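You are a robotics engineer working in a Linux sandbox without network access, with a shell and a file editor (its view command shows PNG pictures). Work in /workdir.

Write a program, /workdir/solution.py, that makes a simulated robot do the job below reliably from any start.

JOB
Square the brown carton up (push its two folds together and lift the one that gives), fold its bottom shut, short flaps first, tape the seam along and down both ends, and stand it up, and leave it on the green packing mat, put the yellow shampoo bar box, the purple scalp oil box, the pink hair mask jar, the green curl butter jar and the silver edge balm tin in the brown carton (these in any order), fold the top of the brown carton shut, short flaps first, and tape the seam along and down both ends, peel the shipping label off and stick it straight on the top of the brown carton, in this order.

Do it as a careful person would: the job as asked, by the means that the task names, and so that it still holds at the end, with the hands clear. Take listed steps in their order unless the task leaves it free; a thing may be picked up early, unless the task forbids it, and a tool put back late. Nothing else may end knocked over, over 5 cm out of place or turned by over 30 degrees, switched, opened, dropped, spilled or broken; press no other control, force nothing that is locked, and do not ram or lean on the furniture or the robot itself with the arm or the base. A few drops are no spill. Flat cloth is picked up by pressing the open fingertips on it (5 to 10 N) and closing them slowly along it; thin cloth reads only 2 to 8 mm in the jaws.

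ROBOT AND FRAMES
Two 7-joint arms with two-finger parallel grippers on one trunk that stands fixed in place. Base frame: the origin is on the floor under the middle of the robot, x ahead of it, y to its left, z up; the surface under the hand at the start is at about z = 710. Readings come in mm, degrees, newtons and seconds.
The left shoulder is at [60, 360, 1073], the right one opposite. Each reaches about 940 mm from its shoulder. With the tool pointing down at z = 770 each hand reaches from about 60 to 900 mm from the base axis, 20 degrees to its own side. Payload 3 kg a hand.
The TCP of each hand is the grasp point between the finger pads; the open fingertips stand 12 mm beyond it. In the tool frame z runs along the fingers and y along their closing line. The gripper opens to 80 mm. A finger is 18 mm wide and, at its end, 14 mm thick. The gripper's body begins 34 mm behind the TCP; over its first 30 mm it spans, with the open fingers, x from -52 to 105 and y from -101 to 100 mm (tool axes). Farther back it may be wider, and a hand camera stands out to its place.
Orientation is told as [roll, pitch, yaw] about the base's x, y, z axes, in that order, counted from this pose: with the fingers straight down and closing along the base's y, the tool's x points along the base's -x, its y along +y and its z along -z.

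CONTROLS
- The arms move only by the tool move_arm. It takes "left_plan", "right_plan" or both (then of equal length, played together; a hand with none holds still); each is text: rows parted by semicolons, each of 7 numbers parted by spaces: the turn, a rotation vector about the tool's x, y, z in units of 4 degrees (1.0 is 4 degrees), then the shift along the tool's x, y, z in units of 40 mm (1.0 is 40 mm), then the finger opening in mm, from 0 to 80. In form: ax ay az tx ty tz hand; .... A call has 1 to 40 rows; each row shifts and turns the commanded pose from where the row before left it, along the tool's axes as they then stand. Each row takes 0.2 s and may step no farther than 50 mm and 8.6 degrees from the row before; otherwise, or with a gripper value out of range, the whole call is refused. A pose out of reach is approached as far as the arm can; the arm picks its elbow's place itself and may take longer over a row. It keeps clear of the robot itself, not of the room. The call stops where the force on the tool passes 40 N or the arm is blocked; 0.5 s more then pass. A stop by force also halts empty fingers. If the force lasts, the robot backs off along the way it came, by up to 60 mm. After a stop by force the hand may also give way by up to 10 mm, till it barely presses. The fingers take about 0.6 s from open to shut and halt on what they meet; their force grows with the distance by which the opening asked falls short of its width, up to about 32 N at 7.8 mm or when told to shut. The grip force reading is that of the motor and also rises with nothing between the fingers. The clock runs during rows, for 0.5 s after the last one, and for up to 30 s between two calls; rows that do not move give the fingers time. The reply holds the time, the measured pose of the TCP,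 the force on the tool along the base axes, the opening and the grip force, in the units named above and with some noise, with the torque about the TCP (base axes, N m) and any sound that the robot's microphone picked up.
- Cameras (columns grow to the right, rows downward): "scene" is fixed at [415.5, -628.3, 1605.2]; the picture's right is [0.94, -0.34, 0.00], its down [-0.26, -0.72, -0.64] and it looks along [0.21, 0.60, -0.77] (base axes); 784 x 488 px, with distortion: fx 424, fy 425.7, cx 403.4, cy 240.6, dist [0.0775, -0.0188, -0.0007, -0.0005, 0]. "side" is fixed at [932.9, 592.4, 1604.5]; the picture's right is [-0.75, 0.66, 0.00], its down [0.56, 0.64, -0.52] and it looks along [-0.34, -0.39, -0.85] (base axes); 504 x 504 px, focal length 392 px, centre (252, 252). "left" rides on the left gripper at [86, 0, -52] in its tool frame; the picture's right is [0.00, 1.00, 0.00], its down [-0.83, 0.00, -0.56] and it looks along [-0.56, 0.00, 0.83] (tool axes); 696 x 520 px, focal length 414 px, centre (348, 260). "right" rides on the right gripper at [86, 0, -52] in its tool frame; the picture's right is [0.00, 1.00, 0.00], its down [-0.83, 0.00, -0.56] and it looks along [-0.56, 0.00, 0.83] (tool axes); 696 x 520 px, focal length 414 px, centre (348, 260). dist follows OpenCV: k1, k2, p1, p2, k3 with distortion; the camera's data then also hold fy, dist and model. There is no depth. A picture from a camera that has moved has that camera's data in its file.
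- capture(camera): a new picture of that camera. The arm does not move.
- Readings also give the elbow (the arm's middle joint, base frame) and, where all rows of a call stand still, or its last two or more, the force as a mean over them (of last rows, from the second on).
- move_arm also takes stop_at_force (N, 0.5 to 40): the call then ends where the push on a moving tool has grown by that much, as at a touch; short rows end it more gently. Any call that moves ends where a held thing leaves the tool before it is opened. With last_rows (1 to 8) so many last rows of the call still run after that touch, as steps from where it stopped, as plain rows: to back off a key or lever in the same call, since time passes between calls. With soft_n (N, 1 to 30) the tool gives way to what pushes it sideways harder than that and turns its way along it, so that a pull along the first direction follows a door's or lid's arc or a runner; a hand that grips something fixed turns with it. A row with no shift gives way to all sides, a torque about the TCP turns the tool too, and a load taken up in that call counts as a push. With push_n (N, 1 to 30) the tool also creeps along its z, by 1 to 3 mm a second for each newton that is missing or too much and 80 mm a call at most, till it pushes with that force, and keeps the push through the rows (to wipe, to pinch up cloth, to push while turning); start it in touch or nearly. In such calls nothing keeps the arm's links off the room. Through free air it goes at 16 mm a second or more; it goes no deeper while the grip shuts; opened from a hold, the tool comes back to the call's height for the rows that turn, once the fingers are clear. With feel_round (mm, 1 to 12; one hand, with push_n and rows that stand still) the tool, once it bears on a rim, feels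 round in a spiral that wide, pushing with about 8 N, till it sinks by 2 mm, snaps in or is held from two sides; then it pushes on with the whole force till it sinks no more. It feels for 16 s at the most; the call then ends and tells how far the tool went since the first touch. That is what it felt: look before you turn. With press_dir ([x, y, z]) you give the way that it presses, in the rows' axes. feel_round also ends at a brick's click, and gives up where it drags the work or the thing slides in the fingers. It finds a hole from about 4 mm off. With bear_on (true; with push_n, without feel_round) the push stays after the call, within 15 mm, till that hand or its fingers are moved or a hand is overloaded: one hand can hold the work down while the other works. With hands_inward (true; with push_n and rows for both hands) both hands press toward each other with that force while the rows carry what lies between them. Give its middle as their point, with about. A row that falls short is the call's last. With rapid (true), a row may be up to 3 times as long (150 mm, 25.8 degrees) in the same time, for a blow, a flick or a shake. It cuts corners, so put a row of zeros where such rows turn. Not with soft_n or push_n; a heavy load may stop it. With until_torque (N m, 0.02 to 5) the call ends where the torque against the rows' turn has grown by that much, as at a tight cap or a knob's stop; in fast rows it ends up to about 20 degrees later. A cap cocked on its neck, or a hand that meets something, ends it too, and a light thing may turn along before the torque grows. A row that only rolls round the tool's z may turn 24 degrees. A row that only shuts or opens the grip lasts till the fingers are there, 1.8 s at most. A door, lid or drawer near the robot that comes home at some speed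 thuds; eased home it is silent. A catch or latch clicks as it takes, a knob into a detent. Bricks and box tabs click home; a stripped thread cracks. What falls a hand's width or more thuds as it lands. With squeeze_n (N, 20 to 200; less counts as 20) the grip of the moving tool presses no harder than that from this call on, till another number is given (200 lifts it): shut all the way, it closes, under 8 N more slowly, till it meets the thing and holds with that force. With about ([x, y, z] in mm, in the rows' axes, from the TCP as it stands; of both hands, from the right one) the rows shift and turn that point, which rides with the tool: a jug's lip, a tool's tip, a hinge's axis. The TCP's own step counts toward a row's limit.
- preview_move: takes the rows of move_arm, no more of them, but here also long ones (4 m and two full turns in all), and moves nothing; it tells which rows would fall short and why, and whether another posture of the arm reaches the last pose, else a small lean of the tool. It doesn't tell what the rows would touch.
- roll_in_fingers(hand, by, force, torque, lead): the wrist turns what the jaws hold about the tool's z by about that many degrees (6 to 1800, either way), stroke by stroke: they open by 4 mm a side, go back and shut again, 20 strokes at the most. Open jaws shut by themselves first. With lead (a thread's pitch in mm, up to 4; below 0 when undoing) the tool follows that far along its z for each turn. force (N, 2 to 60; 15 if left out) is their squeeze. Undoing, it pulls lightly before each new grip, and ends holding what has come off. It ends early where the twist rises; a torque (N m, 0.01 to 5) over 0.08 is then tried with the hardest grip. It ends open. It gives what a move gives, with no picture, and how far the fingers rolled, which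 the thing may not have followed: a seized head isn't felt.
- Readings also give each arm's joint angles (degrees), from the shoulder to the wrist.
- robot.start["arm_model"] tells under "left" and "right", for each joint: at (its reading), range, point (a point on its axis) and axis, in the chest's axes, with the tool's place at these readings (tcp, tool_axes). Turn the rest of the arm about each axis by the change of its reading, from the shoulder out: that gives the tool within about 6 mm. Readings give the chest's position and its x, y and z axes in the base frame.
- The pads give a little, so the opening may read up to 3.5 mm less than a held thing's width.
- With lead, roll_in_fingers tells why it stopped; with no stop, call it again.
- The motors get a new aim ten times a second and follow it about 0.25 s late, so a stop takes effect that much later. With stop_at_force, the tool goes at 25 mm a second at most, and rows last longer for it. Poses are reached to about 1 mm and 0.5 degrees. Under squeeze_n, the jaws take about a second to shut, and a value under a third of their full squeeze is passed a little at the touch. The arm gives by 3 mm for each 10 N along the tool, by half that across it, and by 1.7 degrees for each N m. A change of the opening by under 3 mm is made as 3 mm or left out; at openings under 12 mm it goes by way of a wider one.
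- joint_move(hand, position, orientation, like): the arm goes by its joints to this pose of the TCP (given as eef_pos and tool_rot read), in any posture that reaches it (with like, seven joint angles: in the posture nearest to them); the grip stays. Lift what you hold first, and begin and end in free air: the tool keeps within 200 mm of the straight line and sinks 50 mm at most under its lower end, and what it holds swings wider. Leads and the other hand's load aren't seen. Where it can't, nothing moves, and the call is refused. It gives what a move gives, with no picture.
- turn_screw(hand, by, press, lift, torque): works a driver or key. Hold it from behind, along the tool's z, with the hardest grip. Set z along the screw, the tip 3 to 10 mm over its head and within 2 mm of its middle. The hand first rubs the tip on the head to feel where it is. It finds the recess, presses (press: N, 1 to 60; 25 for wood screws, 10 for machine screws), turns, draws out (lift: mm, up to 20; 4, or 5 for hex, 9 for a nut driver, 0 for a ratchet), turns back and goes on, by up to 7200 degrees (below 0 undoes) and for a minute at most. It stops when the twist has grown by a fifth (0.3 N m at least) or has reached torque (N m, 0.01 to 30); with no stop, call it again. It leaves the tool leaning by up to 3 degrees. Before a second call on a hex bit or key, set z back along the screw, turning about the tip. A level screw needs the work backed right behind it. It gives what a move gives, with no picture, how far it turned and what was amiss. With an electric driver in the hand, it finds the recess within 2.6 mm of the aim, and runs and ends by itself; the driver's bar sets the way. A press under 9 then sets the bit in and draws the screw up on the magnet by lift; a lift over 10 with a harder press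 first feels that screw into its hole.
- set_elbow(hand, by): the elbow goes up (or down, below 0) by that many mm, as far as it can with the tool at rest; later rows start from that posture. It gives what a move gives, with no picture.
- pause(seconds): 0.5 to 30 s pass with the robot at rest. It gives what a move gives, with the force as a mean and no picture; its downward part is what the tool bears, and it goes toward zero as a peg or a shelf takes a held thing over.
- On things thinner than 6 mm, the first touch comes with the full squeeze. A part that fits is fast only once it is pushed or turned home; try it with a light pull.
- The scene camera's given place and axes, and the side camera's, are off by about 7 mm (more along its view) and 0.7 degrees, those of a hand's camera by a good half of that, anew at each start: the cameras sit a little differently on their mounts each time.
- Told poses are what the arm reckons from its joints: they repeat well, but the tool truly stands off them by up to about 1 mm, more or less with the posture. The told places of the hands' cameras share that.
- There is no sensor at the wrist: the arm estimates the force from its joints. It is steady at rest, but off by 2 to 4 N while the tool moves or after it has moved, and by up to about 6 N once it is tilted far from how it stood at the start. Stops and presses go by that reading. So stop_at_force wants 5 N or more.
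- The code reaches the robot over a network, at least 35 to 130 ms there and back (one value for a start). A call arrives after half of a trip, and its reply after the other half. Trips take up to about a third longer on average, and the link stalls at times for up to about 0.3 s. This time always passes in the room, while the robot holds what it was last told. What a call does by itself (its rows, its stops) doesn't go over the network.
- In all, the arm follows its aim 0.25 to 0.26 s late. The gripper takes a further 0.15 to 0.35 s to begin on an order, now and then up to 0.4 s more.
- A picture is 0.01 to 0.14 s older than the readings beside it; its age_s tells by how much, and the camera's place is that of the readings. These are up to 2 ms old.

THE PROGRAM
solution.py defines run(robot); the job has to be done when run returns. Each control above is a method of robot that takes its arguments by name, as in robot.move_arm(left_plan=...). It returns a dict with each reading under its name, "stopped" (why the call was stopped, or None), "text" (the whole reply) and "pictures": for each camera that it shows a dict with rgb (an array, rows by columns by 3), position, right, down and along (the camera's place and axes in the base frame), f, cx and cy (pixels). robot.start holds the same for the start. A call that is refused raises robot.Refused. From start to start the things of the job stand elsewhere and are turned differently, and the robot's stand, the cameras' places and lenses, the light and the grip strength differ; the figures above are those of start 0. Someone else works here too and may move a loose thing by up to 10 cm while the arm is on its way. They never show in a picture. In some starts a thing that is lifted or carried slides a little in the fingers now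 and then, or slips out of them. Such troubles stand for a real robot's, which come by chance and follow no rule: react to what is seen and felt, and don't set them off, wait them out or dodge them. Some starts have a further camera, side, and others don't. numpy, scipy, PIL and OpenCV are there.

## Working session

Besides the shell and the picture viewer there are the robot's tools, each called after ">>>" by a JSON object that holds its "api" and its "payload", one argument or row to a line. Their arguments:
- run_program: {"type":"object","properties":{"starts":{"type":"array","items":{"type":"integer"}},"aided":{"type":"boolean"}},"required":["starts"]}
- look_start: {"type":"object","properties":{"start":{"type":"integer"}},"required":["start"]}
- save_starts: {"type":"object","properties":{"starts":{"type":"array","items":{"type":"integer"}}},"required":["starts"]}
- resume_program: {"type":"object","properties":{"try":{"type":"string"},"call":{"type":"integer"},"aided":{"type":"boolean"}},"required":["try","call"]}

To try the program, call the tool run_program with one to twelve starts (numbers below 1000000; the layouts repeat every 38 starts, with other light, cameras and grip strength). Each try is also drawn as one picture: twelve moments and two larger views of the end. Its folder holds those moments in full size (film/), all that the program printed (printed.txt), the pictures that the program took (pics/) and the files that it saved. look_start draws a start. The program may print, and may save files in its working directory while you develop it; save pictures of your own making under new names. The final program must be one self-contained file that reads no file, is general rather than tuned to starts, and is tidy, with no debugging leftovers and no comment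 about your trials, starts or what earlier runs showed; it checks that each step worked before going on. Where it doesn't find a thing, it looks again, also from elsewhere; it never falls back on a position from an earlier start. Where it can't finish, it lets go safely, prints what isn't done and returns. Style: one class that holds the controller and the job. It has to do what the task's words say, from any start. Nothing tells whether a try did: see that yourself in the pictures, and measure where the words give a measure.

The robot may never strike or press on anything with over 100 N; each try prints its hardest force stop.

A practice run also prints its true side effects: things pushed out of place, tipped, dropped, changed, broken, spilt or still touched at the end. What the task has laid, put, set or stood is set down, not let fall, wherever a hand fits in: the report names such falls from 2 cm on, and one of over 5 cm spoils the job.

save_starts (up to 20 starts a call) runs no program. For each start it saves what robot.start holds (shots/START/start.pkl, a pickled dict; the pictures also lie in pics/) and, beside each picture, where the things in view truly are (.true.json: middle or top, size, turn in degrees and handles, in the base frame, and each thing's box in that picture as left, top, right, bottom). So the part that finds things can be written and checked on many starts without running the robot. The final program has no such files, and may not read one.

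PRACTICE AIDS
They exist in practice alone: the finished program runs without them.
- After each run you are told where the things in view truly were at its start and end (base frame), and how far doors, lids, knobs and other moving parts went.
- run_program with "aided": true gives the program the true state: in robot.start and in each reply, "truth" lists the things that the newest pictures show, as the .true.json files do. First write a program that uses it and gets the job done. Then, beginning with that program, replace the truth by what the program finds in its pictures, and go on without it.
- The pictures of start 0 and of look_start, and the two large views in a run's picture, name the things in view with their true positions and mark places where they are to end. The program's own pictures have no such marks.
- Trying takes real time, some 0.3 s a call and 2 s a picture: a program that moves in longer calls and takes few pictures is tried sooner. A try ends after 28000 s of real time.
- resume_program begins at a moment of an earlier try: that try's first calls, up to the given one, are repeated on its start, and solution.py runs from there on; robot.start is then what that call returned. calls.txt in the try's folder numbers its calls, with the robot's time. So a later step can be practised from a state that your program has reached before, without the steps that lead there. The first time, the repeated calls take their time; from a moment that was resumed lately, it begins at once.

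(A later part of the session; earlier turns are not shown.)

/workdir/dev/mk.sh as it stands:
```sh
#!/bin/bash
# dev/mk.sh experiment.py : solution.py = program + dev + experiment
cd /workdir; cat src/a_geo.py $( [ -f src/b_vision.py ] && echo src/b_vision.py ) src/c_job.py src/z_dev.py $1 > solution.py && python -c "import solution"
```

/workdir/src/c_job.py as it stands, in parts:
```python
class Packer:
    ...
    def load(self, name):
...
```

```bash
cd /workdir && sed -n 420,700p src/c_job.py
```

```text
    # ------------------------------------------------------------------ standing it up

    def stand_upright(self):
        """Tip the carton onto the left fingers, take its upper top flap with the right, and turn it over."""
        base = self.carton
        outer, height = WIDE + BOARD, CREASE['bottom'] + BOARD / 2

        def tipped(angle):
            return base @ shift(0, outer - 1.5, 0) @ rx(-angle) @ shift(0, 1.5 - outer, 0)

        def against(angle, point, normal, R):
            body = inv(base) @ tipped(angle)
            return base @ touch(apply(body, point), body[:3, :3] @ normal, R)

        def press(angle, gap):
            return against(angle, [0, outer - 16, height + gap], [0, 0, 1], edgewise(1, 22))

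        def push(angle, gap=0.0):
            return against(angle, [0, -outer - gap, 162], [0, -1, 0], edgewise(-1, 45))

        def catch(angle, gap=0.0):
            if angle <= 50:
                return against(angle, [0, outer + gap, height - 22], [0, 1, 0], edgewise(1, 45))
            edge = apply(inv(base) @ tipped(angle), [0, outer, height])
            return base @ shift(*edge) @ edgewise(1, 45) @ shift(9, 0, 10)

        self.go(press(0, 50), raised(push(0, 40), 100), jaws=dict.fromkeys(HANDS, 80))
        self.go(press(0, 5), push(0, 10), step=25)
        free = self.force('left')[2]
        self.go(press(0, -1.5), push(0, 1), step=4, rest=2)
        gap = -1.5 + np.clip((self.force('left')[2] - free - 5) * 0.3, -3, 3)
        angles = (0, 5, 10, 15, 20)
        self.go([press(a, gap) for a in angles], [push(a, 1 - a / 20) for a in angles], step=6)
        self.go([press(20, 40), shift(0, 130, 0) @ press(20, 40), shift(0, 40, 20) @ catch(41), catch(41)], step=25)
        self.go(right=[push(a) for a in (26, 32, 36, 39)], step=6)
        self.go(right=push(39, 50), step=20)
        self.go([catch(a) for a in (45, 50, 55, 60)], step=6)

        crease = shift(0, -WIDE - BOARD / 2, FLAP)
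        grip = crease @ shift(0, 0, -61) @ ry(20) @ rx(180) @ DOWN
        held = tipped(60) @ crease @ rx(-22) @ inv(crease)
        self.go(right=[shift(0, -60, 90) @ held @ grip, held @ grip @ shift(0, 0, -60)], step=25)
        self.go(right=held @ grip, step=15)
        self.pinch_flap('right')
        self.go([shift(0, 45, 45) @ catch(60), shift(0, 110, 200) @ catch(60)], raised(self.aim['right'], 10), step=25)
        goal = self.spot('across')
        start, end = apply(held, [0, 0, 114]), goal[:3, 3] + [0, 0, 80]
        path = []
        for t in np.linspace(0, 1, 7)[1:]:
            place = start * (1 - t) + end * t + [0, 0, 55 * sind(180 * t)]
            path.append(shift(*place) @ rz(yaw_of(base) * (1 - t) + 90 * t) @ rx(-82 - 98 * t) @ shift(0, 0, -114) @ grip)
        self.go(self.parking(1), path[0], step=30)
        self.go(right=path[1:], step=20, swing=5)
        self.set_down('right', 25)
        self.go(jaws={'right': 40}, rest=1)
        self.go(right=raised(self.aim['right'], 100))
        self.carton = goal

    # ------------------------------------------------------------------ filling

    def open_wide(self):
        """Bend all four top flaps outward, so that the hand gets down to the floor of the carton."""
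        hands = self.pinch_longs('top')
        self.swivel('top', hands, self.spot('along') @ rz(179.9))
        frame = self.carton @ shift(0, 0, CREASE['top'])
        self.go(*[[long_pinch(frame, s, 62, a) for a in (12, 24, 35)] for s in hands], step=10, swing=4)
        self.wait(3)
        self.go(*[[long_pinch(frame, s, 62, a) for a in (24, 12)] for s in hands], step=10, swing=4)
        self.swivel('top', hands, self.spot('across'), (12.0, 3.0))
        self.let_go_of_longs()
        self.see_carton('open')
        frame = self.carton @ rz(-90) @ shift(0, 0, CREASE['top'] - 2)
        angles = [0, 15, 30, 45, 60, 75, 90, 100, 110, 120, 130, 140]
        self.pair(lambda s: raised(inner_face(frame, s, 0, 15), 100), opening=80)
        self.pair(lambda s: inner_face(frame, s, 0, 10), step=25)
        self.pair(lambda s, a: inner_face(frame, s, a), angles, step=12)
        self.wait(3)
        self.pair(lambda s, a: inner_face(frame, s, a), [125, 110, 95, 80, 65], step=15)

    def room(self, name, grip):
        """How far the left arm in this grasp stays from the carton, the other goods and what stands behind the mat."""
        balls = arm_spheres(grip)
        if balls is None or arm_spheres(self.over(grip)) is None:
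            return -np.inf
        boxes = [(self.carton @ shift(0, 0, 90), [LONG + 5, WIDE + 22, 90]),
                 (self.carton @ shift(0, 0, 106), [LONG + FLAP + 4, WIDE + 4, 12]),
                 (shift(self.mat[0] + 200, self.mat[1] - 115, TABLE) @ ry(36) @ shift(100, 0, 160), [100, 215, 170])]
        boxes += [(raised(T, -GOODS[n][2] / 2), np.array(GOODS[n]) / 2 * (1 if 'box' in n else [0.9, 0.9, 1]))
                  for n, T in self.goods.items() if n != name]
        return min([clearance(balls, *box) for box in boxes] + [(balls[:, 2] - balls[:, 3]).min() - TABLE + 12])

    def plan_pick(self, name, place, leans=(LEAN, 0, 22, 30, 38, -13, -22, -30), tilts=(0, -12, 12, -22, 22)):
        """The score, yaw, lean and tilt of the best grasp: one with room, and like the one that loading needs."""
        length, width, _ = GOODS[name]
        yaws = np.arange(-360, 361, 180) + yaw_of(place) if length > width else np.arange(-240, 121, 15)
        plans = [(-np.inf, 0, LEAN, 0)]
        for yaw, lean, tilt in itertools.product(filter(lambda a: wrist_allows(place, a), yaws), leans, tilts):
            room = self.room(name, grasp(place, yaw, lean, tilt))
            score = min(room, 20) + min(room - 8, 0) - 0.35 * abs(lean - LEAN) - 0.6 * abs(tilt) - 0.02 * abs(yaw)
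            plans.append((score, yaw, lean, tilt))
        return max(plans)

    @staticmethod
    def over(grip):
        """A pose well above a grasp, drawn in toward the shoulder where the arm is stretched."""
        away = grip[:2, 3] - SHOULDER[:2]
        return shift(*(-away / norm(away) * np.clip(norm(away) - 760, 0, 60)), 200) @ grip

    def carry_pose(self, yaw):
        return shift(min(self.carton[0, 3] - 40, 600), self.carton[1, 3] + 290, 985) @ rz(yaw) @ DOWN

    def pick(self, name):
        """Take one of the goods with the left hand and lift it. Returns the yaw, lean and tilt of the grasp."""
        self.see_good(name)
        score, *pose = self.plan_pick(name, self.goods[name])
        if score == -np.inf:
            raise RuntimeError('the %s is out of reach' % name)
        grip = grasp(self.goods[name], *pose)
        self.go([self.carry_pose(pose[0] / 2), self.over(grip), raised(grip, 45)], jaws={'left': 80})
        self.go(grip, step=15)
        self.go(jaws={'left': 0}, rest=1)
        self.go([raised(grip, 45), self.over(grip)])
        if abs(self.opening('left') - GOODS[name][1] + 1.5) > 5:
            raise RuntimeError('the hand missed the %s' % name)
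        return pose

    def set_nearer(self, name, yaw, lean, tilt):
        """Put a thing that could only be taken askew down on a free spot, for a better grasp."""
        def merit(plan):
            place, turned = plan
            return min(self.room(name, grasp(place, turned, lean, tilt)), self.plan_pick(name, place, [LEAN], [0])[0])

        spots = [(self.mat[0] + x, self.mat[1] + 172, MAT) for x in range(-115, 60, 35)] + self.vacated
        spots = [raised(shift(*p), GOODS[name][2]) for p in spots]
        plans = [(p @ rz(a), a) for p in spots for a in range(-195, 121, 15) if wrist_allows(p, a)]
        place, turned = max(plans, key=merit)
        grip = grasp(place, turned, lean, tilt)
        self.go([self.carry_pose((yaw + turned) / 2), self.over(grip), raised(grip, 20)])
        self.move(raised(grip, -4), step=5, stop_at_force=6)
        self.go(jaws={'left': 80}, rest=1)
        self.go([raised(grip, 45), self.over(grip), self.carry_pose(turned / 2)])
        self.goods[name] = place

    def load(self, name):
        width = GOODS[name][1]
        yaw, lean, tilt = self.pick(name)
        if abs(lean - LEAN) > 18 or tilt:
            self.set_nearer(name, yaw, lean, tilt)
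            yaw = self.pick(name)[0]
        place = self.goods.pop(name)
        self.vacated.append((*place[:2, 3], place[2, 3] - GOODS[name][2]))
        along, tilt, lowest = SLOTS[name]

        def slot(z):
            return self.carton @ rz(-90) @ shift(7, along, z - MAT) @ rx(tilt) @ ry(LEAN) @ DOWN

        self.go([self.carry_pose(yaw / 2), slot(970), slot(860)])
        self.go(slot(lowest + 35), step=15)
        self.move(slot(lowest), step=5, stop_at_force=6)
        self.go(jaws={'left': width + 8}, rest=1)
        self.go([slot(830), slot(970)], step=25)

    def fill(self):
        for name in SLOTS:
            self.see_carton('wide')
            self.load(name)

    def raise_shorts(self):
        """Get under the short flaps, which lie flat outside, and bring them upright."""
        frame = self.carton @ rz(-90) @ shift(0, 0, CREASE['top'] - 4)

        def under(side, angle, gap=0.0, out=0.0, up=0.0):
            return outer_face(frame @ shift(0, side * out, up), side, LONG, angle, 64, np.interp(angle, [-60, 20], [35, 25]), gap)

        self.pair(lambda s: under(s, -88, 4, 28, 150), opening=80)
        self.pair(lambda s, out: under(s, -88, 4, out), [28, 0], step=25)
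        self.pair(under, [-80, -65, -50, -35, -15, 0, 15, 30, 45], step=10)
        self.wait(3)
        self.pair(lambda s, v: under(s, *v), [(25,), (5,), (-15, 10), (-15, 10, 20, 90)], step=20)

    # ------------------------------------------------------------------ label

    def stick_label(self):
        """Peel the label by its overhanging end, lay it along the right half of the top, and press it on."""
        self.see_label()
        feed = self.label
        steep = np.interp(norm(feed[:2, 3] - SHOULDER[:2] * [1, -1]), [420, 500], [67, 55])

        def lower_tip(frame, x, z, opening=0.0, tilt=steep):
            return frame @ shift(x, 0, z) @ ry(tilt - 90) @ shift(opening / 2, 0, 12) @ edgewise(1)

        top = self.carton @ shift(-3, -33, CREASE['top'] + 2)

        def dab(x, z):
            return top @ shift(x + 3, 0, z) @ rz(-15) @ rx(-30) @ shift(0, 9, 12) @ edgewise(1)

        self.go(self.parking(1), lower_tip(feed, -68, 100, 40), jaws={'left': 8, 'right': 40})
        self.go(right=lower_tip(feed, -68, 20, 40), step=25)
        self.go(right=[lower_tip(feed, x, z, 40) for x, z in ((-68, -16), (-47, -16), (-43, 4), (-35, 23))], step=8)
        for opening in (20, 0):
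            self.go(right=lower_tip(feed, -35, 23, opening), jaws={'right': opening}, step=4, rest=1)
        self.go(right=[lower_tip(feed, x, z) for x, z in ((-20, 50), (0, 80), (0, 170))], step=10)
        self.go(right=[lower_tip(top, -5, 150, 0, 50), lower_tip(top, -2, 100, 0, 45)], step=25)
        self.go(right=[lower_tip(top, x, z, 0, 45) for x, z in ((-2, 84), (-22, 60), (-33, 36), (-37, 20))], step=5)
        # The glue holds on to the lower finger, so the other hand keeps the label down while that finger draws out.
        self.go([shift(30, 150, 40) @ dab(40, 20), dab(40, 20), dab(40, 6)], step=30)
        self.bear_down('left', lambda z: dab(40, z), -2, 9, step=2)
        self.go(right=lower_tip(top, -37, 20, 16, 45), jaws={'right': 16}, step=4, rest=2)
        self.go(right=[lower_tip(top, x, z, 16, 45) for x, z in ((-55, 19), (-70, 21))], step=6)
        self.go(right=[top @ shift(0, y, z) @ inv(top) @ self.aim['right'] for y, z in ((-60, 25), (-200, 170))])
        for x in (0, -38):
            self.go([raised(self.aim['left'], 14), dab(x, 12), dab(x, 5)], step=20)
            self.bear_down('left', lambda z: dab(x, z), -2, 9, step=2)
        self.go([dab(-38, 30), shift(0, 150, 130) @ dab(0, 30)])

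    def push_onto_mat(self):
        """A carton that was drawn over the near edge of the mat, to be within reach, is pushed back."""
        corners = apply(self.carton, [(-LONG - BOARD, side * (WIDE + BOARD), 0) for side in SIDES])
        if corners[:, 0].min() > self.mat[0] - MAT_HALF[0]:
            return
        goal = on_mat(self.mat[0] - 22, self.carton[1, 3])

        def push(frame, gap=0.0):
            return frame @ shift(-LONG - BOARD - 9 - gap, 0, CREASE['top'] - 12) @ DOWN

        self.go(right=raised(push(self.carton, 15), 90), jaws={'right': 80})
        self.go(right=push(self.carton, 15), step=20)
        self.go(right=[push(blend(self.carton, goal, t)) for t in (0, 0.5, 1)], step=6, swing=2)
        self.go(right=[push(goal, 20), raised(push(goal, 20), 90)], step=20)
        self.carton = goal

    # ------------------------------------------------------------------ the job

    def steps(self):
        look = self.see_carton
        return [('find the things', self.survey),
                ('square the carton up', self.align_flat, self.square_up, lambda: look('lying'), self.stand_bottom_up),
                ('fold the bottom', lambda: look('tube'), lambda: self.fold_shorts('bottom'), lambda: look('tube'),
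                 lambda: self.turn_lengthwise('bottom'), lambda: look('tube'), lambda: self.fold_longs('bottom')),
                ('tape the bottom', lambda: look('bottom roof'), lambda: self.tape_seam('bottom')),
                ('stand the carton up', lambda: look('bottom shut'), self.stand_upright),
                ('put the goods in', lambda: look('open'), self.open_wide, self.fill),
                ('fold the top', lambda: look('wide'), self.raise_shorts, lambda: look('open'), lambda: self.fold_shorts('top'),
                 lambda: look('open'), lambda: self.turn_lengthwise('top'), lambda: look('open'), lambda: self.fold_longs('top')),
                ('tape the top', lambda: look('top roof'), lambda: self.tape_seam('top')),
                ('stick the label on', lambda: look('top shut'), self.stick_label, lambda: look('top shut')),
                ('leave the carton on the mat', self.push_onto_mat, lambda: look('top shut'))]

    def run(self):
        for name, *parts in self.steps():
            for part in parts:
                part()
```

```bash
cd /workdir && cat src/z_dev.py && cat dev/mock.py && cat dev/tr.py && cat dev/mont.py && cat dev/lg.sh && ls dev | head -100
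```

```text
import pickle, sys, traceback
NAMES = {'silver tin': 'silver edge balm tin', 'yellow box': 'yellow shampoo bar box', 'pink jar': 'pink hair mask jar', 'purple box': 'purple scalp oil box', 'green jar': 'green curl butter jar'}
def r1(v, n=0): return str(np.round(np.asarray(v, float), n).tolist() if n else np.round(np.asarray(v, float)).astype(int).tolist()).replace(' ', '')
class Aided(Packer):
    count = 0
    def __init__(s, robot):
        super().__init__(robot); s.logf = open('log.txt', 'w'); s.known = {}; s.fresh = {}; s.learn()
    def log(s, *a): print(*a, file=s.logf, flush=True)
    def learn(s):
        s.fresh = {t['name']: t for t in s.now.get('truth') or []}
        for n, t in s.fresh.items():
            if n in s.known and 'carton' not in n and 'gun' not in n and 'centre' in t and t['centre'][2] < 740 and norm(np.subtract(t['centre'], s.known[n]['centre'])) > 3:
                s.log('MOVED', n, r1(s.known[n]['centre']), r1(t['centre']), t.get('tilt'))
        s.known.update(s.fresh)
    def state(s):
        d = s.fresh; c = d.get('brown carton'); g = d.get('red tape gun')
        o = ['C%s y%.0f t%.0f' % (r1(c['centre']), c['yaw'], c['tilt'])] if c else []
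        o += sorted(''.join(w[0] for w in n.split()[2:]) + '=%.0f' % t['now'] for n, t in d.items() if 'now' in t and abs(t['now']) > 1.5 and n[13:] not in ('back wall',))
        if g and g['centre'][2] > 741: o.append('G%s t%.0f' % (r1(g['centre']), g['tilt']))
        g = d.get('shipping label')
        if g and abs(g['centre'][2] - 785) > 1: o.append('LAB%s y%.0f t%.0f' % (r1(g['centre']), g['yaw'], g['tilt']))
        return ' '.join(o)
    def note(s, reply):
        super().note(reply); s.learn()
        f = sys._getframe(1); names = []
        while f and len(names) < 6:
            if f.f_code.co_name not in ('move', 'go', 'pair', 'roll', '<lambda>', 'wait', 'note', 'lift'): names.append('%s:%d' % (f.f_code.co_name, f.f_lineno))
            f = f.f_back
        extra = [l for l in reply['text'].split('\n') if not l.startswith(('left_', 'right_', 'time', 'chest', 'left joints', 'right joints', 'stops so', 'pict', 'truth'))]
        s.log('%5.0f %-18s' % (reply['time_s'], names[0]), ' | '.join('%s F%s M%s o%.1f' % (r1(reply[h + '_eef_pos']), r1(s.force(h)), r1(s.moment(h)[1], 2), s.opening(h)) for h in HANDS), s.state(), ' '.join(extra)[:200])
        if reply['stopped'] and 'as much as was asked' not in reply['text'] or 'short' in reply['text']:
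            s.log('      q', r1(reply['left_joint angles']), r1(reply['right_joint angles']))
    def shot(s, cam, tag):
        r = s.robot.capture(camera=cam); s.now = {**s.now, **r}; s.learn(); p = r['pictures'][cam]
        s.count += 1; name = '%03d_%s_%s' % (s.count, tag.replace(' ', '-'), cam)
        cv2.imwrite(name + '.png', np.asarray(p['rgb'])[:, :, ::-1])
        pickle.dump({'pic': {k: p[k] for k in p if k != 'rgb'}, 'truth': r.get('truth'), 'tool': {h: s.tool(h) for h in HANDS}, 'guess': s.carton, 'opening': {h: s.opening(h) for h in HANDS}}, open(name + '.pkl', 'wb'))
        return p
    def survey(s):
        view = lambda y: shift(440, y, 1090) @ ry(12) @ DOWN
        s.go(view(430), view(-370)); s.shot('left', 'survey'); s.shot('right', 'survey')
        s.go(view(130)); s.shot('left', 'survey')
        s.go(view(430), view(-30)); s.shot('right', 'survey')
        s.mat = np.array(s.known['green packing mat']['top'][:2])
        s.carton = s.true_carton('flat', s.known)
        t = s.known['shipping label']; s.label = shift(*t['centre'][:2], 785) @ rz(t['yaw'] + 90)
    def true_carton(s, state, d):
        g = lambda n: np.array(d['brown carton' + n]['centre'][:2]) if 'brown carton' + n in d else None
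        f, b, l, r = g(''), g(' back wall'), g(' left wall'), g(' right wall')
        if state == 'flat':
            c = d.get('brown carton')
            if c: return on_mat(*(f + rz(c['yaw'])[:2, 0] * 75), c['yaw'] + 90)
            ax = d['brown carton back wall']['axis']; yaw = np.degrees(np.arctan2(-ax[1], -ax[0]))
            return on_mat(*(b + rz(yaw)[:2, 1] * 75), yaw)
        if state == 'lying' and 'brown carton' not in d:
            ax = d['brown carton back wall']['axis']; return on_mat(*b, wrap(np.degrees(np.arctan2(-ax[1], -ax[0])), 180))
        c = d['brown carton']
        if state == 'lying': return on_mat(*((f + b) / 2 if b is not None else f), c['yaw'] + 90)
        n = rz(c['yaw'])[:2, 1]; other = [p for p in (b, l, r) if p is not None][0]
        mid = (f + b) / 2 if b is not None else (l + r) / 2 if l is not None and r is not None else f + n * np.sign((other - f) @ n) * 76.75
        like = 90 if abs(wrap(yaw_of(s.carton), 180)) > 45 else 0
        return on_mat(*mid, like + wrap(c['yaw'] - like, 180))
    def see_carton(s, state):
        s.step_back(); d = {}
        for h in HANDS: s.shot(h, state); d.update(s.fresh)
        if 'brown carton' not in d: s.shot('side', state); d.update(s.fresh)
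        old = s.carton; s.carton = s.true_carton(state, d); s.fresh = d
        s.log('LOOK', state, r1(s.carton[:2, 3]), '%.1f' % yaw_of(s.carton), 'off', r1((s.carton - old)[:2, 3]), '%.0f' % wrap(yaw_of(s.carton) - yaw_of(old)), s.state())
    def see_gun(s):
        x, y = s.known['red tape gun']['centre'][:2]
        s.go(right=shift(x - 70, y, 985) @ ry(16) @ DOWN); s.shot('right', 'gun')
        t = s.known['red tape gun']; s.gun = shift(*t['centre'][:2], 739) @ rz(t['yaw'])
    def see_label(s):
        x, y = s.known['shipping label']['centre'][:2]
        s.go(right=shift(x - 10, y, 960) @ ry(16) @ DOWN); s.shot('right', 'label')
        t = s.known['shipping label']; s.label = shift(*t['centre'][:2], 785) @ rz(t['yaw'] + 90)
    def see_good(s, name):
        x, y = s.goods[name][:2, 3] if name in s.goods else s.known[NAMES[name]]['centre'][:2]
        s.go(shift(min(x - 10, 730), y, 990) @ ry(16) @ DOWN); s.shot('left', name)
        todo = list(SLOTS)[list(SLOTS).index(name):]
        s.goods = {n: shift(*s.known[NAMES[n]]['centre'][:2], s.known[NAMES[n]]['centre'][2] + GOODS[n][2] / 2) @ rz(s.known[NAMES[n]]['yaw']) for n in todo}
    def load(s, name):
        super().load(name)
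        s.go(s.carton @ rz(-90) @ shift(0, 0, 270) @ ry(20) @ DOWN); s.shot('left', 'inside')
        s.log('IN', [(n, r1(apply(inv(s.carton), s.fresh[N]['centre'])), s.fresh[N]['tilt']) for n, N in NAMES.items() if N in s.fresh and n not in s.goods])
def run(robot):
    b = Aided(robot)
    try: b.run(); print('DONE')
    except RuntimeError as e:
        print('FAILED', e, [(f.name, f.lineno) for f in traceback.extract_tb(e.__traceback__)[2:5] if f.name != '<lambda>']); b.log('FAILED', e)
        for c in ('scene', 'side'): b.shot(c, 'failed')
"""kinematic mock: python dev/mock.py starts..."""
import sys; sys.path.insert(0,'/workdir/dev')
exec(open('/workdir/src/a_geo.py').read()); exec(open('/workdir/src/c_job.py').read())
import tr, aik, chk
NAMES = {'silver tin': 'silver edge balm tin', 'yellow box': 'yellow shampoo bar box', 'pink jar': 'pink hair mask jar', 'purple box': 'purple scalp oil box', 'green jar': 'green curl butter jar'}
def stack():
    f=sys._getframe(2); n=[]
    while f: n.append((f.f_code.co_name,f.f_lineno)); f=f.f_back
    return [x for x in n if x[0] not in ('move','go','pair','roll','<lambda>','wait','note','lift','move_arm','<genexpr>','<listcomp>','opening','force','moment','step_back','unwind','travel')]
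class Rob:
    class Refused(Exception): pass
    def __init__(s,k):
        s.start=tr.start(k); s.T={}; s.rows=[]; s.t=0; s.op={h:80 for h in HANDS}
        for h in HANDS:
            r,p,y=s.start[h+'_tool_rot']; s.T[h]=shift(*s.start[h+'_eef_pos'])@rz(y)@ry(p)@rx(r)@DOWN
    def reply(s):
        d={'text':'','stopped':None,'time_s':s.t}
        for h in HANDS:
            d[h+'_eef_pos']=s.T[h][:3,3].tolist(); d[h+'_tool_rot']=Rotation.from_matrix((s.T[h]@DOWN)[:3,:3]).as_euler('xyz',degrees=True).tolist()
            d[h+'_force']=[0,0,0]; d[h+'_moment']=[0,0,0]; d[h+'_opening']=s.op[h]; d[h+'_joint angles']=[0]*7
        return d
    def move_arm(s,left_plan=None,right_plan=None,**o):
        P={h:[np.array(r.split(),float) for r in p.split(';')] for h,p in zip(HANDS,(left_plan,right_plan)) if p}
        n={len(p) for p in P.values()}; assert len(n)==1; n=n.pop(); assert n<=40
        st=stack(); tag='%s:%d'%(st[0][0],st[0][1])+('<'+st[1][0] if st[1][0]!='run' else '')
        for i in range(n):
            for h,p in P.items():
                r=p[i]; assert norm(r[:3])*4<=8.6 and norm(r[3:6])*40<=50 and 0<=r[6]<=80,(tag,r)
                D=shift(*r[3:6]*40); D[:3,:3]=Rotation.from_rotvec(np.radians(r[:3]*4)).as_matrix(); s.T[h]=s.T[h]@D; s.op[h]=r[6]
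            s.rows.append((tag,dict(s.T),dict(s.op),set(P)))
        s.t+=0.2*n+0.6
        return s.reply()
    def pause(s,seconds): s.t+=seconds; return s.reply()
class Mock(Packer):
    def __init__(s,rob,k): super().__init__(rob); s.tr=tr.things(k); s.first=True; s.n=0
    def opening(s,h):
        n=[x[0] for x in stack()]
        if 'pick' in n: return GOODS[s.cur][1]-1.5
        return 22 if 'tape_seam' in n else 3
    def force(s,h):
        n=stack()[0][0]
        if n=='bear_down': f=sys._getframe(1); return np.array([0,0,f.f_locals['push'] if 'free' in f.f_locals else 0.])
        return np.array([0,0,14. if n in('align_flat','tape_seam') else 0])
    def moment(s,h):
        return np.zeros(3)
    def note(s,r):
        super().note(r); s.sounds+=['rip','snap']
    def survey(s):
        d=s.tr; s.mat=np.array(d['green packing mat']['top'][:2]); c=d.get('brown carton')
        if c: s.carton=on_mat(*(np.array(c['centre'][:2])+rz(c['yaw'])[:2,0]*75),c['yaw']+90)
        else: s.carton=on_mat(*s.mat,10)
        t=d['shipping label']; s.label=shift(*t['centre'][:2],785)@rz(t['yaw']+90)
    def see_carton(s,state):
        s.step_back()
        if state!='flat' and state!='lying':
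            like=90 if abs(wrap(yaw_of(s.carton),180))>45 else 0
            s.carton=on_mat(*s.carton[:2,3],like+wrap(yaw_of(s.carton)-like,180))
    def see_gun(s):
        t=s.tr.get('red tape gun',{'centre':[s.mat[0]-40,s.mat[1]-295],'yaw':0}); x,y=t['centre'][:2]
        s.go(right=shift(x-70,y,985)@ry(16)@DOWN); s.gun=shift(x,y,739)@rz(t['yaw'])
    def see_label(s):
        t=s.tr['shipping label']; x,y=t['centre'][:2]
        s.go(right=shift(x-10,y,960)@ry(16)@DOWN); s.label=shift(x,y,785)@rz(t['yaw']+90)
    def see_good(s,name):
        again=getattr(s,'cur',0)==name; s.cur=name
        if again: print('restage',name,s.goods[name][:2,3]-s.mat,yaw_of(s.goods[name]),s.plan_pick(name,s.goods[name])); return
        x,y=s.tr[NAMES[name]]['centre'][:2]
        s.go(shift(min(x-10,730),y,990)@ry(16)@DOWN)
        todo=list(SLOTS)[list(SLOTS).index(name):]
        s.goods={n:shift(*s.tr[NAMES[n]]['centre'][:2],TABLE+GOODS[n][2])@rz(s.tr[NAMES[n]]['yaw']) for n in todo}
def armballs(h,T,op,q):
    return np.vstack([chk.world(T,chk.hand_spheres(op)),chk.arm_spheres(h,aik.rd(h,q))])
def check(k,Mock=Mock):
    rob=Rob(k); m=Mock(rob,k); out=[]
    try: m.run()
    except RuntimeError as e: out.append('ERR %s'%e)
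    rows=rob.rows; Q={}
    for h in HANDS:
        idx=[i for i,r in enumerate(rows) if h in r[3]]; qs={}; bad={}; prev=None
        for i in idx:
            A,mg=aik.aik(h,rows[i][1][h],4)
            kk=(np.abs(A[:,0])<110)&(np.abs(A[:,2])<110); A,mg=A[kk],mg[kk]
            if len(A) and prev is not None:
                D=np.abs(A[:,None]-prev[None]); D[:,:,[0,2]]*=0.4; near=D.max(2).min(1)<30
                if near.any(): A,mg=A[near],mg[near]
                else: bad.setdefault(rows[i][0]+' JUMP',0)
            if not len(A): bad[rows[i][0]]=-1; prev=None; continue
            if mg.max()<3: bad.setdefault(rows[i][0],round(mg.max()))
            prev=A[mg>min(mg.max()-1,2)]; qs[i]=A[(np.minimum(mg,15)-0.1*np.abs(A[:,2])-0.05*np.abs(A[:,4])).argmax()]
        out+=['%s %s=%d'%(h[0],t,v) for t,v in bad.items()]; Q[h]=qs
    cur={}; near={}
    for i,r in enumerate(rows):
        for h in HANDS:
            if i in Q[h]: cur[h]=armballs(h,r[1][h],r[2][h],Q[h][i])
        if len(cur)==2:
            c=chk.ss(cur['left'],cur['right'])
            if c<12: near[r[0]]=min(near.get(r[0],99),c)
    out+=['LR %s=%d'%x for x in near.items()]
    return out,rob.t,m.mat
if __name__=='__main__':
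    import collections; agg=collections.OrderedDict()
    for k in map(int,sys.argv[1:]):
        out,t,mat=check(k)
        for o in out: a,_,b=o.partition('='); agg.setdefault(a,[]).append('%d(%s)'%(k,b))
    print('t',t)
    for a,v in agg.items(): print(a,' '.join(v) if len(v)<14 else '%d x: '%len(v)+' '.join(v[:8]))
import json, glob, pickle
def things(s):
    d={}
    for f in glob.glob(f'/workdir/shots/{s}/pics/*.true.json'):
        j=json.load(open(f)); j=j if isinstance(j,list) else j['things']
        for t in j: d.setdefault(t['name'],t)
    return d
def start(s): return pickle.load(open(f'/workdir/shots/{s}/start.pkl','rb'))
import sys
from PIL import Image, ImageDraw
# usage: mont.py out cols scale rot files...
out,cols,scale,rot=sys.argv[1],int(sys.argv[2]),float(sys.argv[3]),int(sys.argv[4])
ims=[]
for f in sys.argv[5:]:
    im=Image.open(f).convert('RGB')
    if rot: im=im.rotate(rot,expand=True)
    im=im.resize((int(im.width*scale),int(im.height*scale)),Image.LANCZOS)
    ImageDraw.Draw(im).text((4,4),f.split('/')[-1],fill=(0,255,255))
    ims.append(im)
w=max(i.width for i in ims);h=max(i.height for i in ims)
W=Image.new('RGB',(w*cols,h*((len(ims)+cols-1)//cols)))
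for i,im in enumerate(ims): W.paste(im,((i%cols)*w,(i//cols)*h))
W.save(out)
#!/bin/bash
# dev/lg.sh run from to [hand L|R|B]
sed -n "/$2/,/$3/p" /workdir/runs/$1/log.txt | sed 's/  */ /g; s/ o79.9//g; s/ o80.0//g; s/the force on the tool //; s/ (the readings.*//; s/; the commanded.*//' | { case "$4" in R) sed 's/ \[[^|]*| / /';; L) sed 's/ | \[[^ ]* F[^ ]* M[^ ]*\( o[0-9.]*\)\?/ /';; *) cat;; esac; } | cut -c1-${5:-170}
aik.py
base0.py
chk.py
dbg.py
e1.py
e10.py
e11.py
e12.py
e13.py
e14.py
e15.py
e16.py
e17.py
e18.py
e19.py
e2.py
e20.py
e21.py
e22.py
e23.py
e24.py
e25.py
e26.py
e27.py
e28.py
e29.py
e3.py
e30.py
e31.py
e32.py
e33.py
e34.py
e35.py
e36.py
e37.py
e38.py
e39.py
e4.py
e40.py
e41.py
e42.py
e43.py
e44.py
e45.py
e46.py
e47.py
e48.py
e49.py
e5.py
e6.py
e7.py
e8.py
e9.py
f1.py
f2.py
kin.py
lg.sh
mk.sh
mock.py
mont.py
motion.py
ortho.py
pickstat.py
t1.py
t2.py
tr.py
```

```bash
cd /workdir && nproc && time python dev/mock.py 0 1 4 6 8 11 19 20 28 33 2>&1 | tail -40; dev/mk.sh; ls runs | tail -30
```

```text
2
restage silver tin [-115.  172.] -89.99999999999999 (np.float64(17.51432987741066), np.int64(75), 13.0, 0)
restage pink jar [  3. 292.] -119.99999999999999 (np.float64(20.0), np.int64(0), 13.0, 0)
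restage purple box [-128.  299.] 0.0 (np.float64(20.0), np.float64(0.0), 13.0, 0)
t 606.7999999999996
LR fold_longs:316 0(5) 1(5) 4(5) 6(5) 8(5) 11(5) 19(5) 20(5) 28(5) 33(5)
LR fold_longs:326 0(5) 1(5) 4(5) 6(5) 8(5) 11(5) 19(5) 20(5) 28(5) 33(5)
r stick_label:630 JUMP 1(0) 11(0) 19(0) 20(0)
r tape_seam:416 JUMP 4(0) 6(0) 19(0)
r tape_seam:416 6(2) 19(2)
LR bear_down:96<tape_seam 6(10)
r stick_label:619 JUMP 8(0)
r see_carton:54 8(3)
r see_carton:54 JUMP 8(0)
r stick_label:619 33(2)
055_start0
055_start1
055_start33
055_start6
056_start0
057_start0
058_start0
059_start0
059_start1
059_start19
059_start28
060_start0
061_start0
061_start1
061_start19
061_start28
062_start0
062_start1
062_start19
062_start20
062_start28
063_start0
064_start11
064_start19
064_start20
064_start28
064_start4
064_start8
065_start11
066_start11
real	0m34.675s
user	0m34.726s
sys	0m0.072s
```

```bash
cd /workdir && python - <<'E'
import pickle,glob
for f in sorted(glob.glob('runs/064_start4/*.pkl'))[:6]:
    d=pickle.load(open(f,'rb')); print(f,[t['name'][13:] or 'C' for t in d['truth'] if 'carton' in t['name']])
d=pickle.load(open(sorted(glob.glob('runs/064_start4/*.pkl'))[0],'rb'))
print(d['pic'])
for f in sorted(glob.glob('runs/062_start1/*.pkl'))[2:3]:
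    d=pickle.load(open(f,'rb'))
    for t in d['truth']: print({k:v for k,v in t.items() if k not in('box',)})
E
ls runs/062_start1/ | tr '\n' ' '
```

```text
runs/064_start4/001_survey_left.pkl ['C', 'inside', 'back top flap']
runs/064_start4/002_survey_right.pkl ['inside', 'back top flap']
runs/064_start4/003_survey_left.pkl ['inside', 'left bottom flap', 'front bottom flap', 'back bottom flap', 'left wall', 'back wall', 'back top flap']
runs/064_start4/004_survey_right.pkl ['inside', 'left wall', 'back wall', 'left bottom flap', 'front bottom flap', 'back bottom flap', 'left top flap', 'front top flap', 'back top flap']
runs/064_start4/005_flat_left.pkl ['inside', 'back top flap', 'back bottom flap', 'right top flap', 'front bottom flap', 'left bottom flap', 'right bottom flap', 'front top flap']
runs/064_start4/006_flat_right.pkl ['inside', 'back top flap', 'back bottom flap', 'right top flap', 'front bottom flap', 'left bottom flap', 'right bottom flap', 'front top flap']
{'position': array([ 366.2,  430.2, 1159.5]), 'right': array([ 0.0021,  1.    , -0.0018]), 'down': array([ 0.9239, -0.0012,  0.3827]), 'along': array([ 0.3827, -0.0025, -0.9239]), 'f': 414.2, 'cx': 348.0, 'cy': 260.0, 'age_s': 0.014}
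{'name': 'brown carton', 'centre': [697.0, 243.0, 714.0], 'size': [210.0, 101.0, 4.0], 'yaw': -147.0, 'tilt': 0, 'foot_top_z': [712.0, 715.0]}
{'name': 'green packing mat', 'top': [760.0, 155.0, 712.0], 'size': [400.0, 290.0], 'yaw': -90.0}
{'name': 'yellow shampoo bar box', 'centre': [585.0, 519.0, 725.0], 'size': [68.0, 50.0, 30.0], 'yaw': 135.0, 'tilt': 0, 'foot_top_z': [710.0, 740.0]}
{'name': 'brown carton inside', 'top': [673.0, 281.0, 790.0], 'size': [198.0, 138.0], 'yaw': -147.0}
{'name': 'purple scalp oil box', 'centre': [792.0, 544.0, 727.0], 'size': [90.0, 34.0, 34.0], 'yaw': -161.0, 'tilt': 0, 'foot_top_z': [710.0, 744.0]}
{'name': 'pink hair mask jar', 'centre': [881.0, 450.0, 731.0], 'size': [52.0, 52.0, 42.0], 'yaw': 81.0, 'tilt': 0, 'foot_top_z': [710.0, 752.0]}
{'name': 'green curl butter jar', 'centre': [654.0, 613.0, 731.0], 'size': [52.0, 52.0, 42.0], 'yaw': 45.0, 'tilt': 0, 'foot_top_z': [710.0, 752.0]}
{'name': 'silver edge balm tin', 'centre': [782.0, 408.0, 724.0], 'size': [50.0, 50.0, 28.0], 'yaw': 80.0, 'tilt': 0, 'foot_top_z': [710.0, 738.0]}
{'name': 'shipping label', 'centre': [651.0, -298.0, 785.0], 'size': [76.0, 114.0, 0.0], 'yaw': -99.0, 'tilt': 0, 'foot_top_z': [784.0, 786.0]}
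{'name': 'brown carton right bottom flap', 'centre': [500.0, 216.0, 716.0], 'handles': [[504.0, 254.0, 716.0]], 'moves': 'turns', 'axis': [0.84, 0.54, -0.03], 'pivot': [521.0, 184.0, 716.0], 'now': -0.0, 'shut_open': [90.0, 0.0]}
{'name': 'brown carton right wall', 'centre': [546.0, 145.0, 716.0], 'moves': 'turns', 'axis': [-0.54, 0.84, 0.0], 'pivot': [609.0, 186.0, 715.0], 'now': 2.0, 'shut_open': [90.0, 0.0]}
{'name': 'brown carton back wall', 'centre': [571.0, 162.0, 723.0], 'moves': 'turns', 'axis': [-0.54, 0.84, 0.0], 'pivot': [483.0, 104.0, 721.0], 'now': 178.0, 'shut_open': [90.0, 0.0]}
{'name': 'brown carton back bottom flap', 'centre': [523.0, 236.0, 723.0], 'handles': [[478.0, 243.0, 723.0]], 'moves': 'turns', 'axis': [-0.84, -0.54, 0.0], 'pivot': [544.0, 204.0, 723.0], 'now': 0.0, 'shut_open': [90.0, 0.0]}
{'name': 'brown carton right top flap', 'centre': [592.0, 74.0, 716.0], 'handles': [[608.0, 49.0, 716.0]], 'moves': 'turns', 'axis': [-0.84, -0.54, 0.03], 'pivot': [571.0, 106.0, 716.0], 'now': -0.0, 'shut_open': [90.0, 0.0]}
{'name': 'brown carton back top flap', 'centre': [620.0, 87.0, 723.0], 'handles': [[636.0, 62.0, 723.0]], 'moves': 'turns', 'axis': [0.84, 0.54, 0.0], 'pivot': [599.0, 119.0, 723.0], 'now': 0.0, 'shut_open': [90.0, 0.0]}
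{'name': 'label feeder', 'centre': [677.0, -302.0, 747.0], 'size': [120.0, 118.0, 75.0], 'yaw': -99.0, 'tilt': 0, 'foot_top_z': [710.0, 785.0]}
001_survey_left.pkl 001_survey_left.png 002_survey_right.pkl 002_survey_right.png 003_survey_left.pkl 003_survey_left.png 004_survey_right.pkl 004_survey_right.png 005_flat_left.pkl 005_flat_left.png 006_flat_right.pkl 006_flat_right.png 007_flat_left.pkl 007_flat_left.png 008_flat_right.pkl 008_flat_right.png 009_flat_left.pkl 009_flat_left.png 010_flat_right.pkl 010_flat_right.png 011_lying_left.pkl 011_lying_left.png 012_lying_right.pkl 012_lying_right.png 013_tube_left.pkl 013_tube_left.png 014_tube_right.pkl 014_tube_right.png 015_tube_left.pkl 015_tube_left.png 016_tube_right.pkl 016_tube_right.png 017_tube_left.pkl 017_tube_left.png 018_tube_right.pkl 018_tube_right.png 019_bottom-roof_left.pkl 019_bottom-roof_left.png 020_bottom-roof_right.pkl 020_bottom-roof_right.png 021_gun_right.pkl 021_gun_right.png 022_bottom-shut_left.pkl 022_bottom-shut_left.png 023_bottom-shut_right.pkl 023_bottom-shut_right.png 024_open_left.pkl 024_open_left.png 025_open_right.pkl 025_open_right.png 026_open_left.pkl 026_open_left.png 027_open_right.pkl 027_open_right.png 028_wide_left.pkl 028_wide_left.png 029_wide_right.pkl 029_wide_right.png 030_silver-tin_left.pkl 030_silver-tin_left.png 031_inside_left.pkl 031_inside_left.png 032_wide_left.pkl 032_wide_left.png 033_wide_right.pkl 033_wide_right.png 034_yellow-box_left.pkl 034_yellow-box_left.png 035_inside_left.pkl 035_inside_left.png 036_wide_left.pkl 036_wide_left.png 037_wide_right.pkl 037_wide_right.png 038_pink-jar_left.pkl 038_pink-jar_left.png 039_inside_left.pkl 039_inside_left.png 040_wide_left.pkl 040_wide_left.png 041_wide_right.pkl 041_wide_right.png 042_purple-box_left.pkl 042_purple-box_left.png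 043_inside_left.pkl 043_inside_left.png 044_wide_left.pkl 044_wide_left.png 045_wide_right.pkl 045_wide_right.png 046_green-jar_left.pkl 046_green-jar_left.png 047_inside_left.pkl 047_inside_left.png 048_wide_left.pkl 048_wide_left.png 049_wide_right.pkl 049_wide_right.png 050_open_left.pkl 050_open_left.png 051_open_right.pkl 051_open_right.png 052_open_left.pkl 052_open_left.png 053_open_right.pkl 053_open_right.png 054_open_left.pkl 054_open_left.png 055_open_right.pkl 055_open_right.png 056_top-roof_left.pkl 056_top-roof_left.png 057_top-roof_right.pkl 057_top-roof_right.png 058_gun_right.pkl 058_gun_right.png 059_top-shut_left.pkl 059_top-shut_left.png 060_top-shut_right.pkl 060_top-shut_right.png 061_label_right.pkl 061_label_right.png 062_top-shut_left.pkl 062_top-shut_left.png 063_top-shut_right.pkl 063_top-shut_right.png 064_top-shut_left.pkl 064_top-shut_left.png 065_top-shut_right.pkl 065_top-shut_right.png calls.txt film film.png log.txt pics printed.txt solution.py 
```

```bash
cd /workdir && python - <<'E'
s=open('src/z_dev.py').read()
s=s.replace("""            ax = d['brown carton back wall']['axis']; yaw = np.degrees(np.arctan2(-ax[1], -ax[0]))
""","""            if b is None:
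                t = d['brown carton back top flap']; ax = np.array([-t['axis'][1], t['axis'][0]]); b = np.array(t['pivot'][:2]) + 50.5 * ax
            else: ax = d['brown carton back wall']['axis']
            yaw = np.degrees(np.arctan2(-ax[1], -ax[0]))
""")
open('src/z_dev.py','w').write(s)
E
dev/mk.sh
```

```text
(no output)
```

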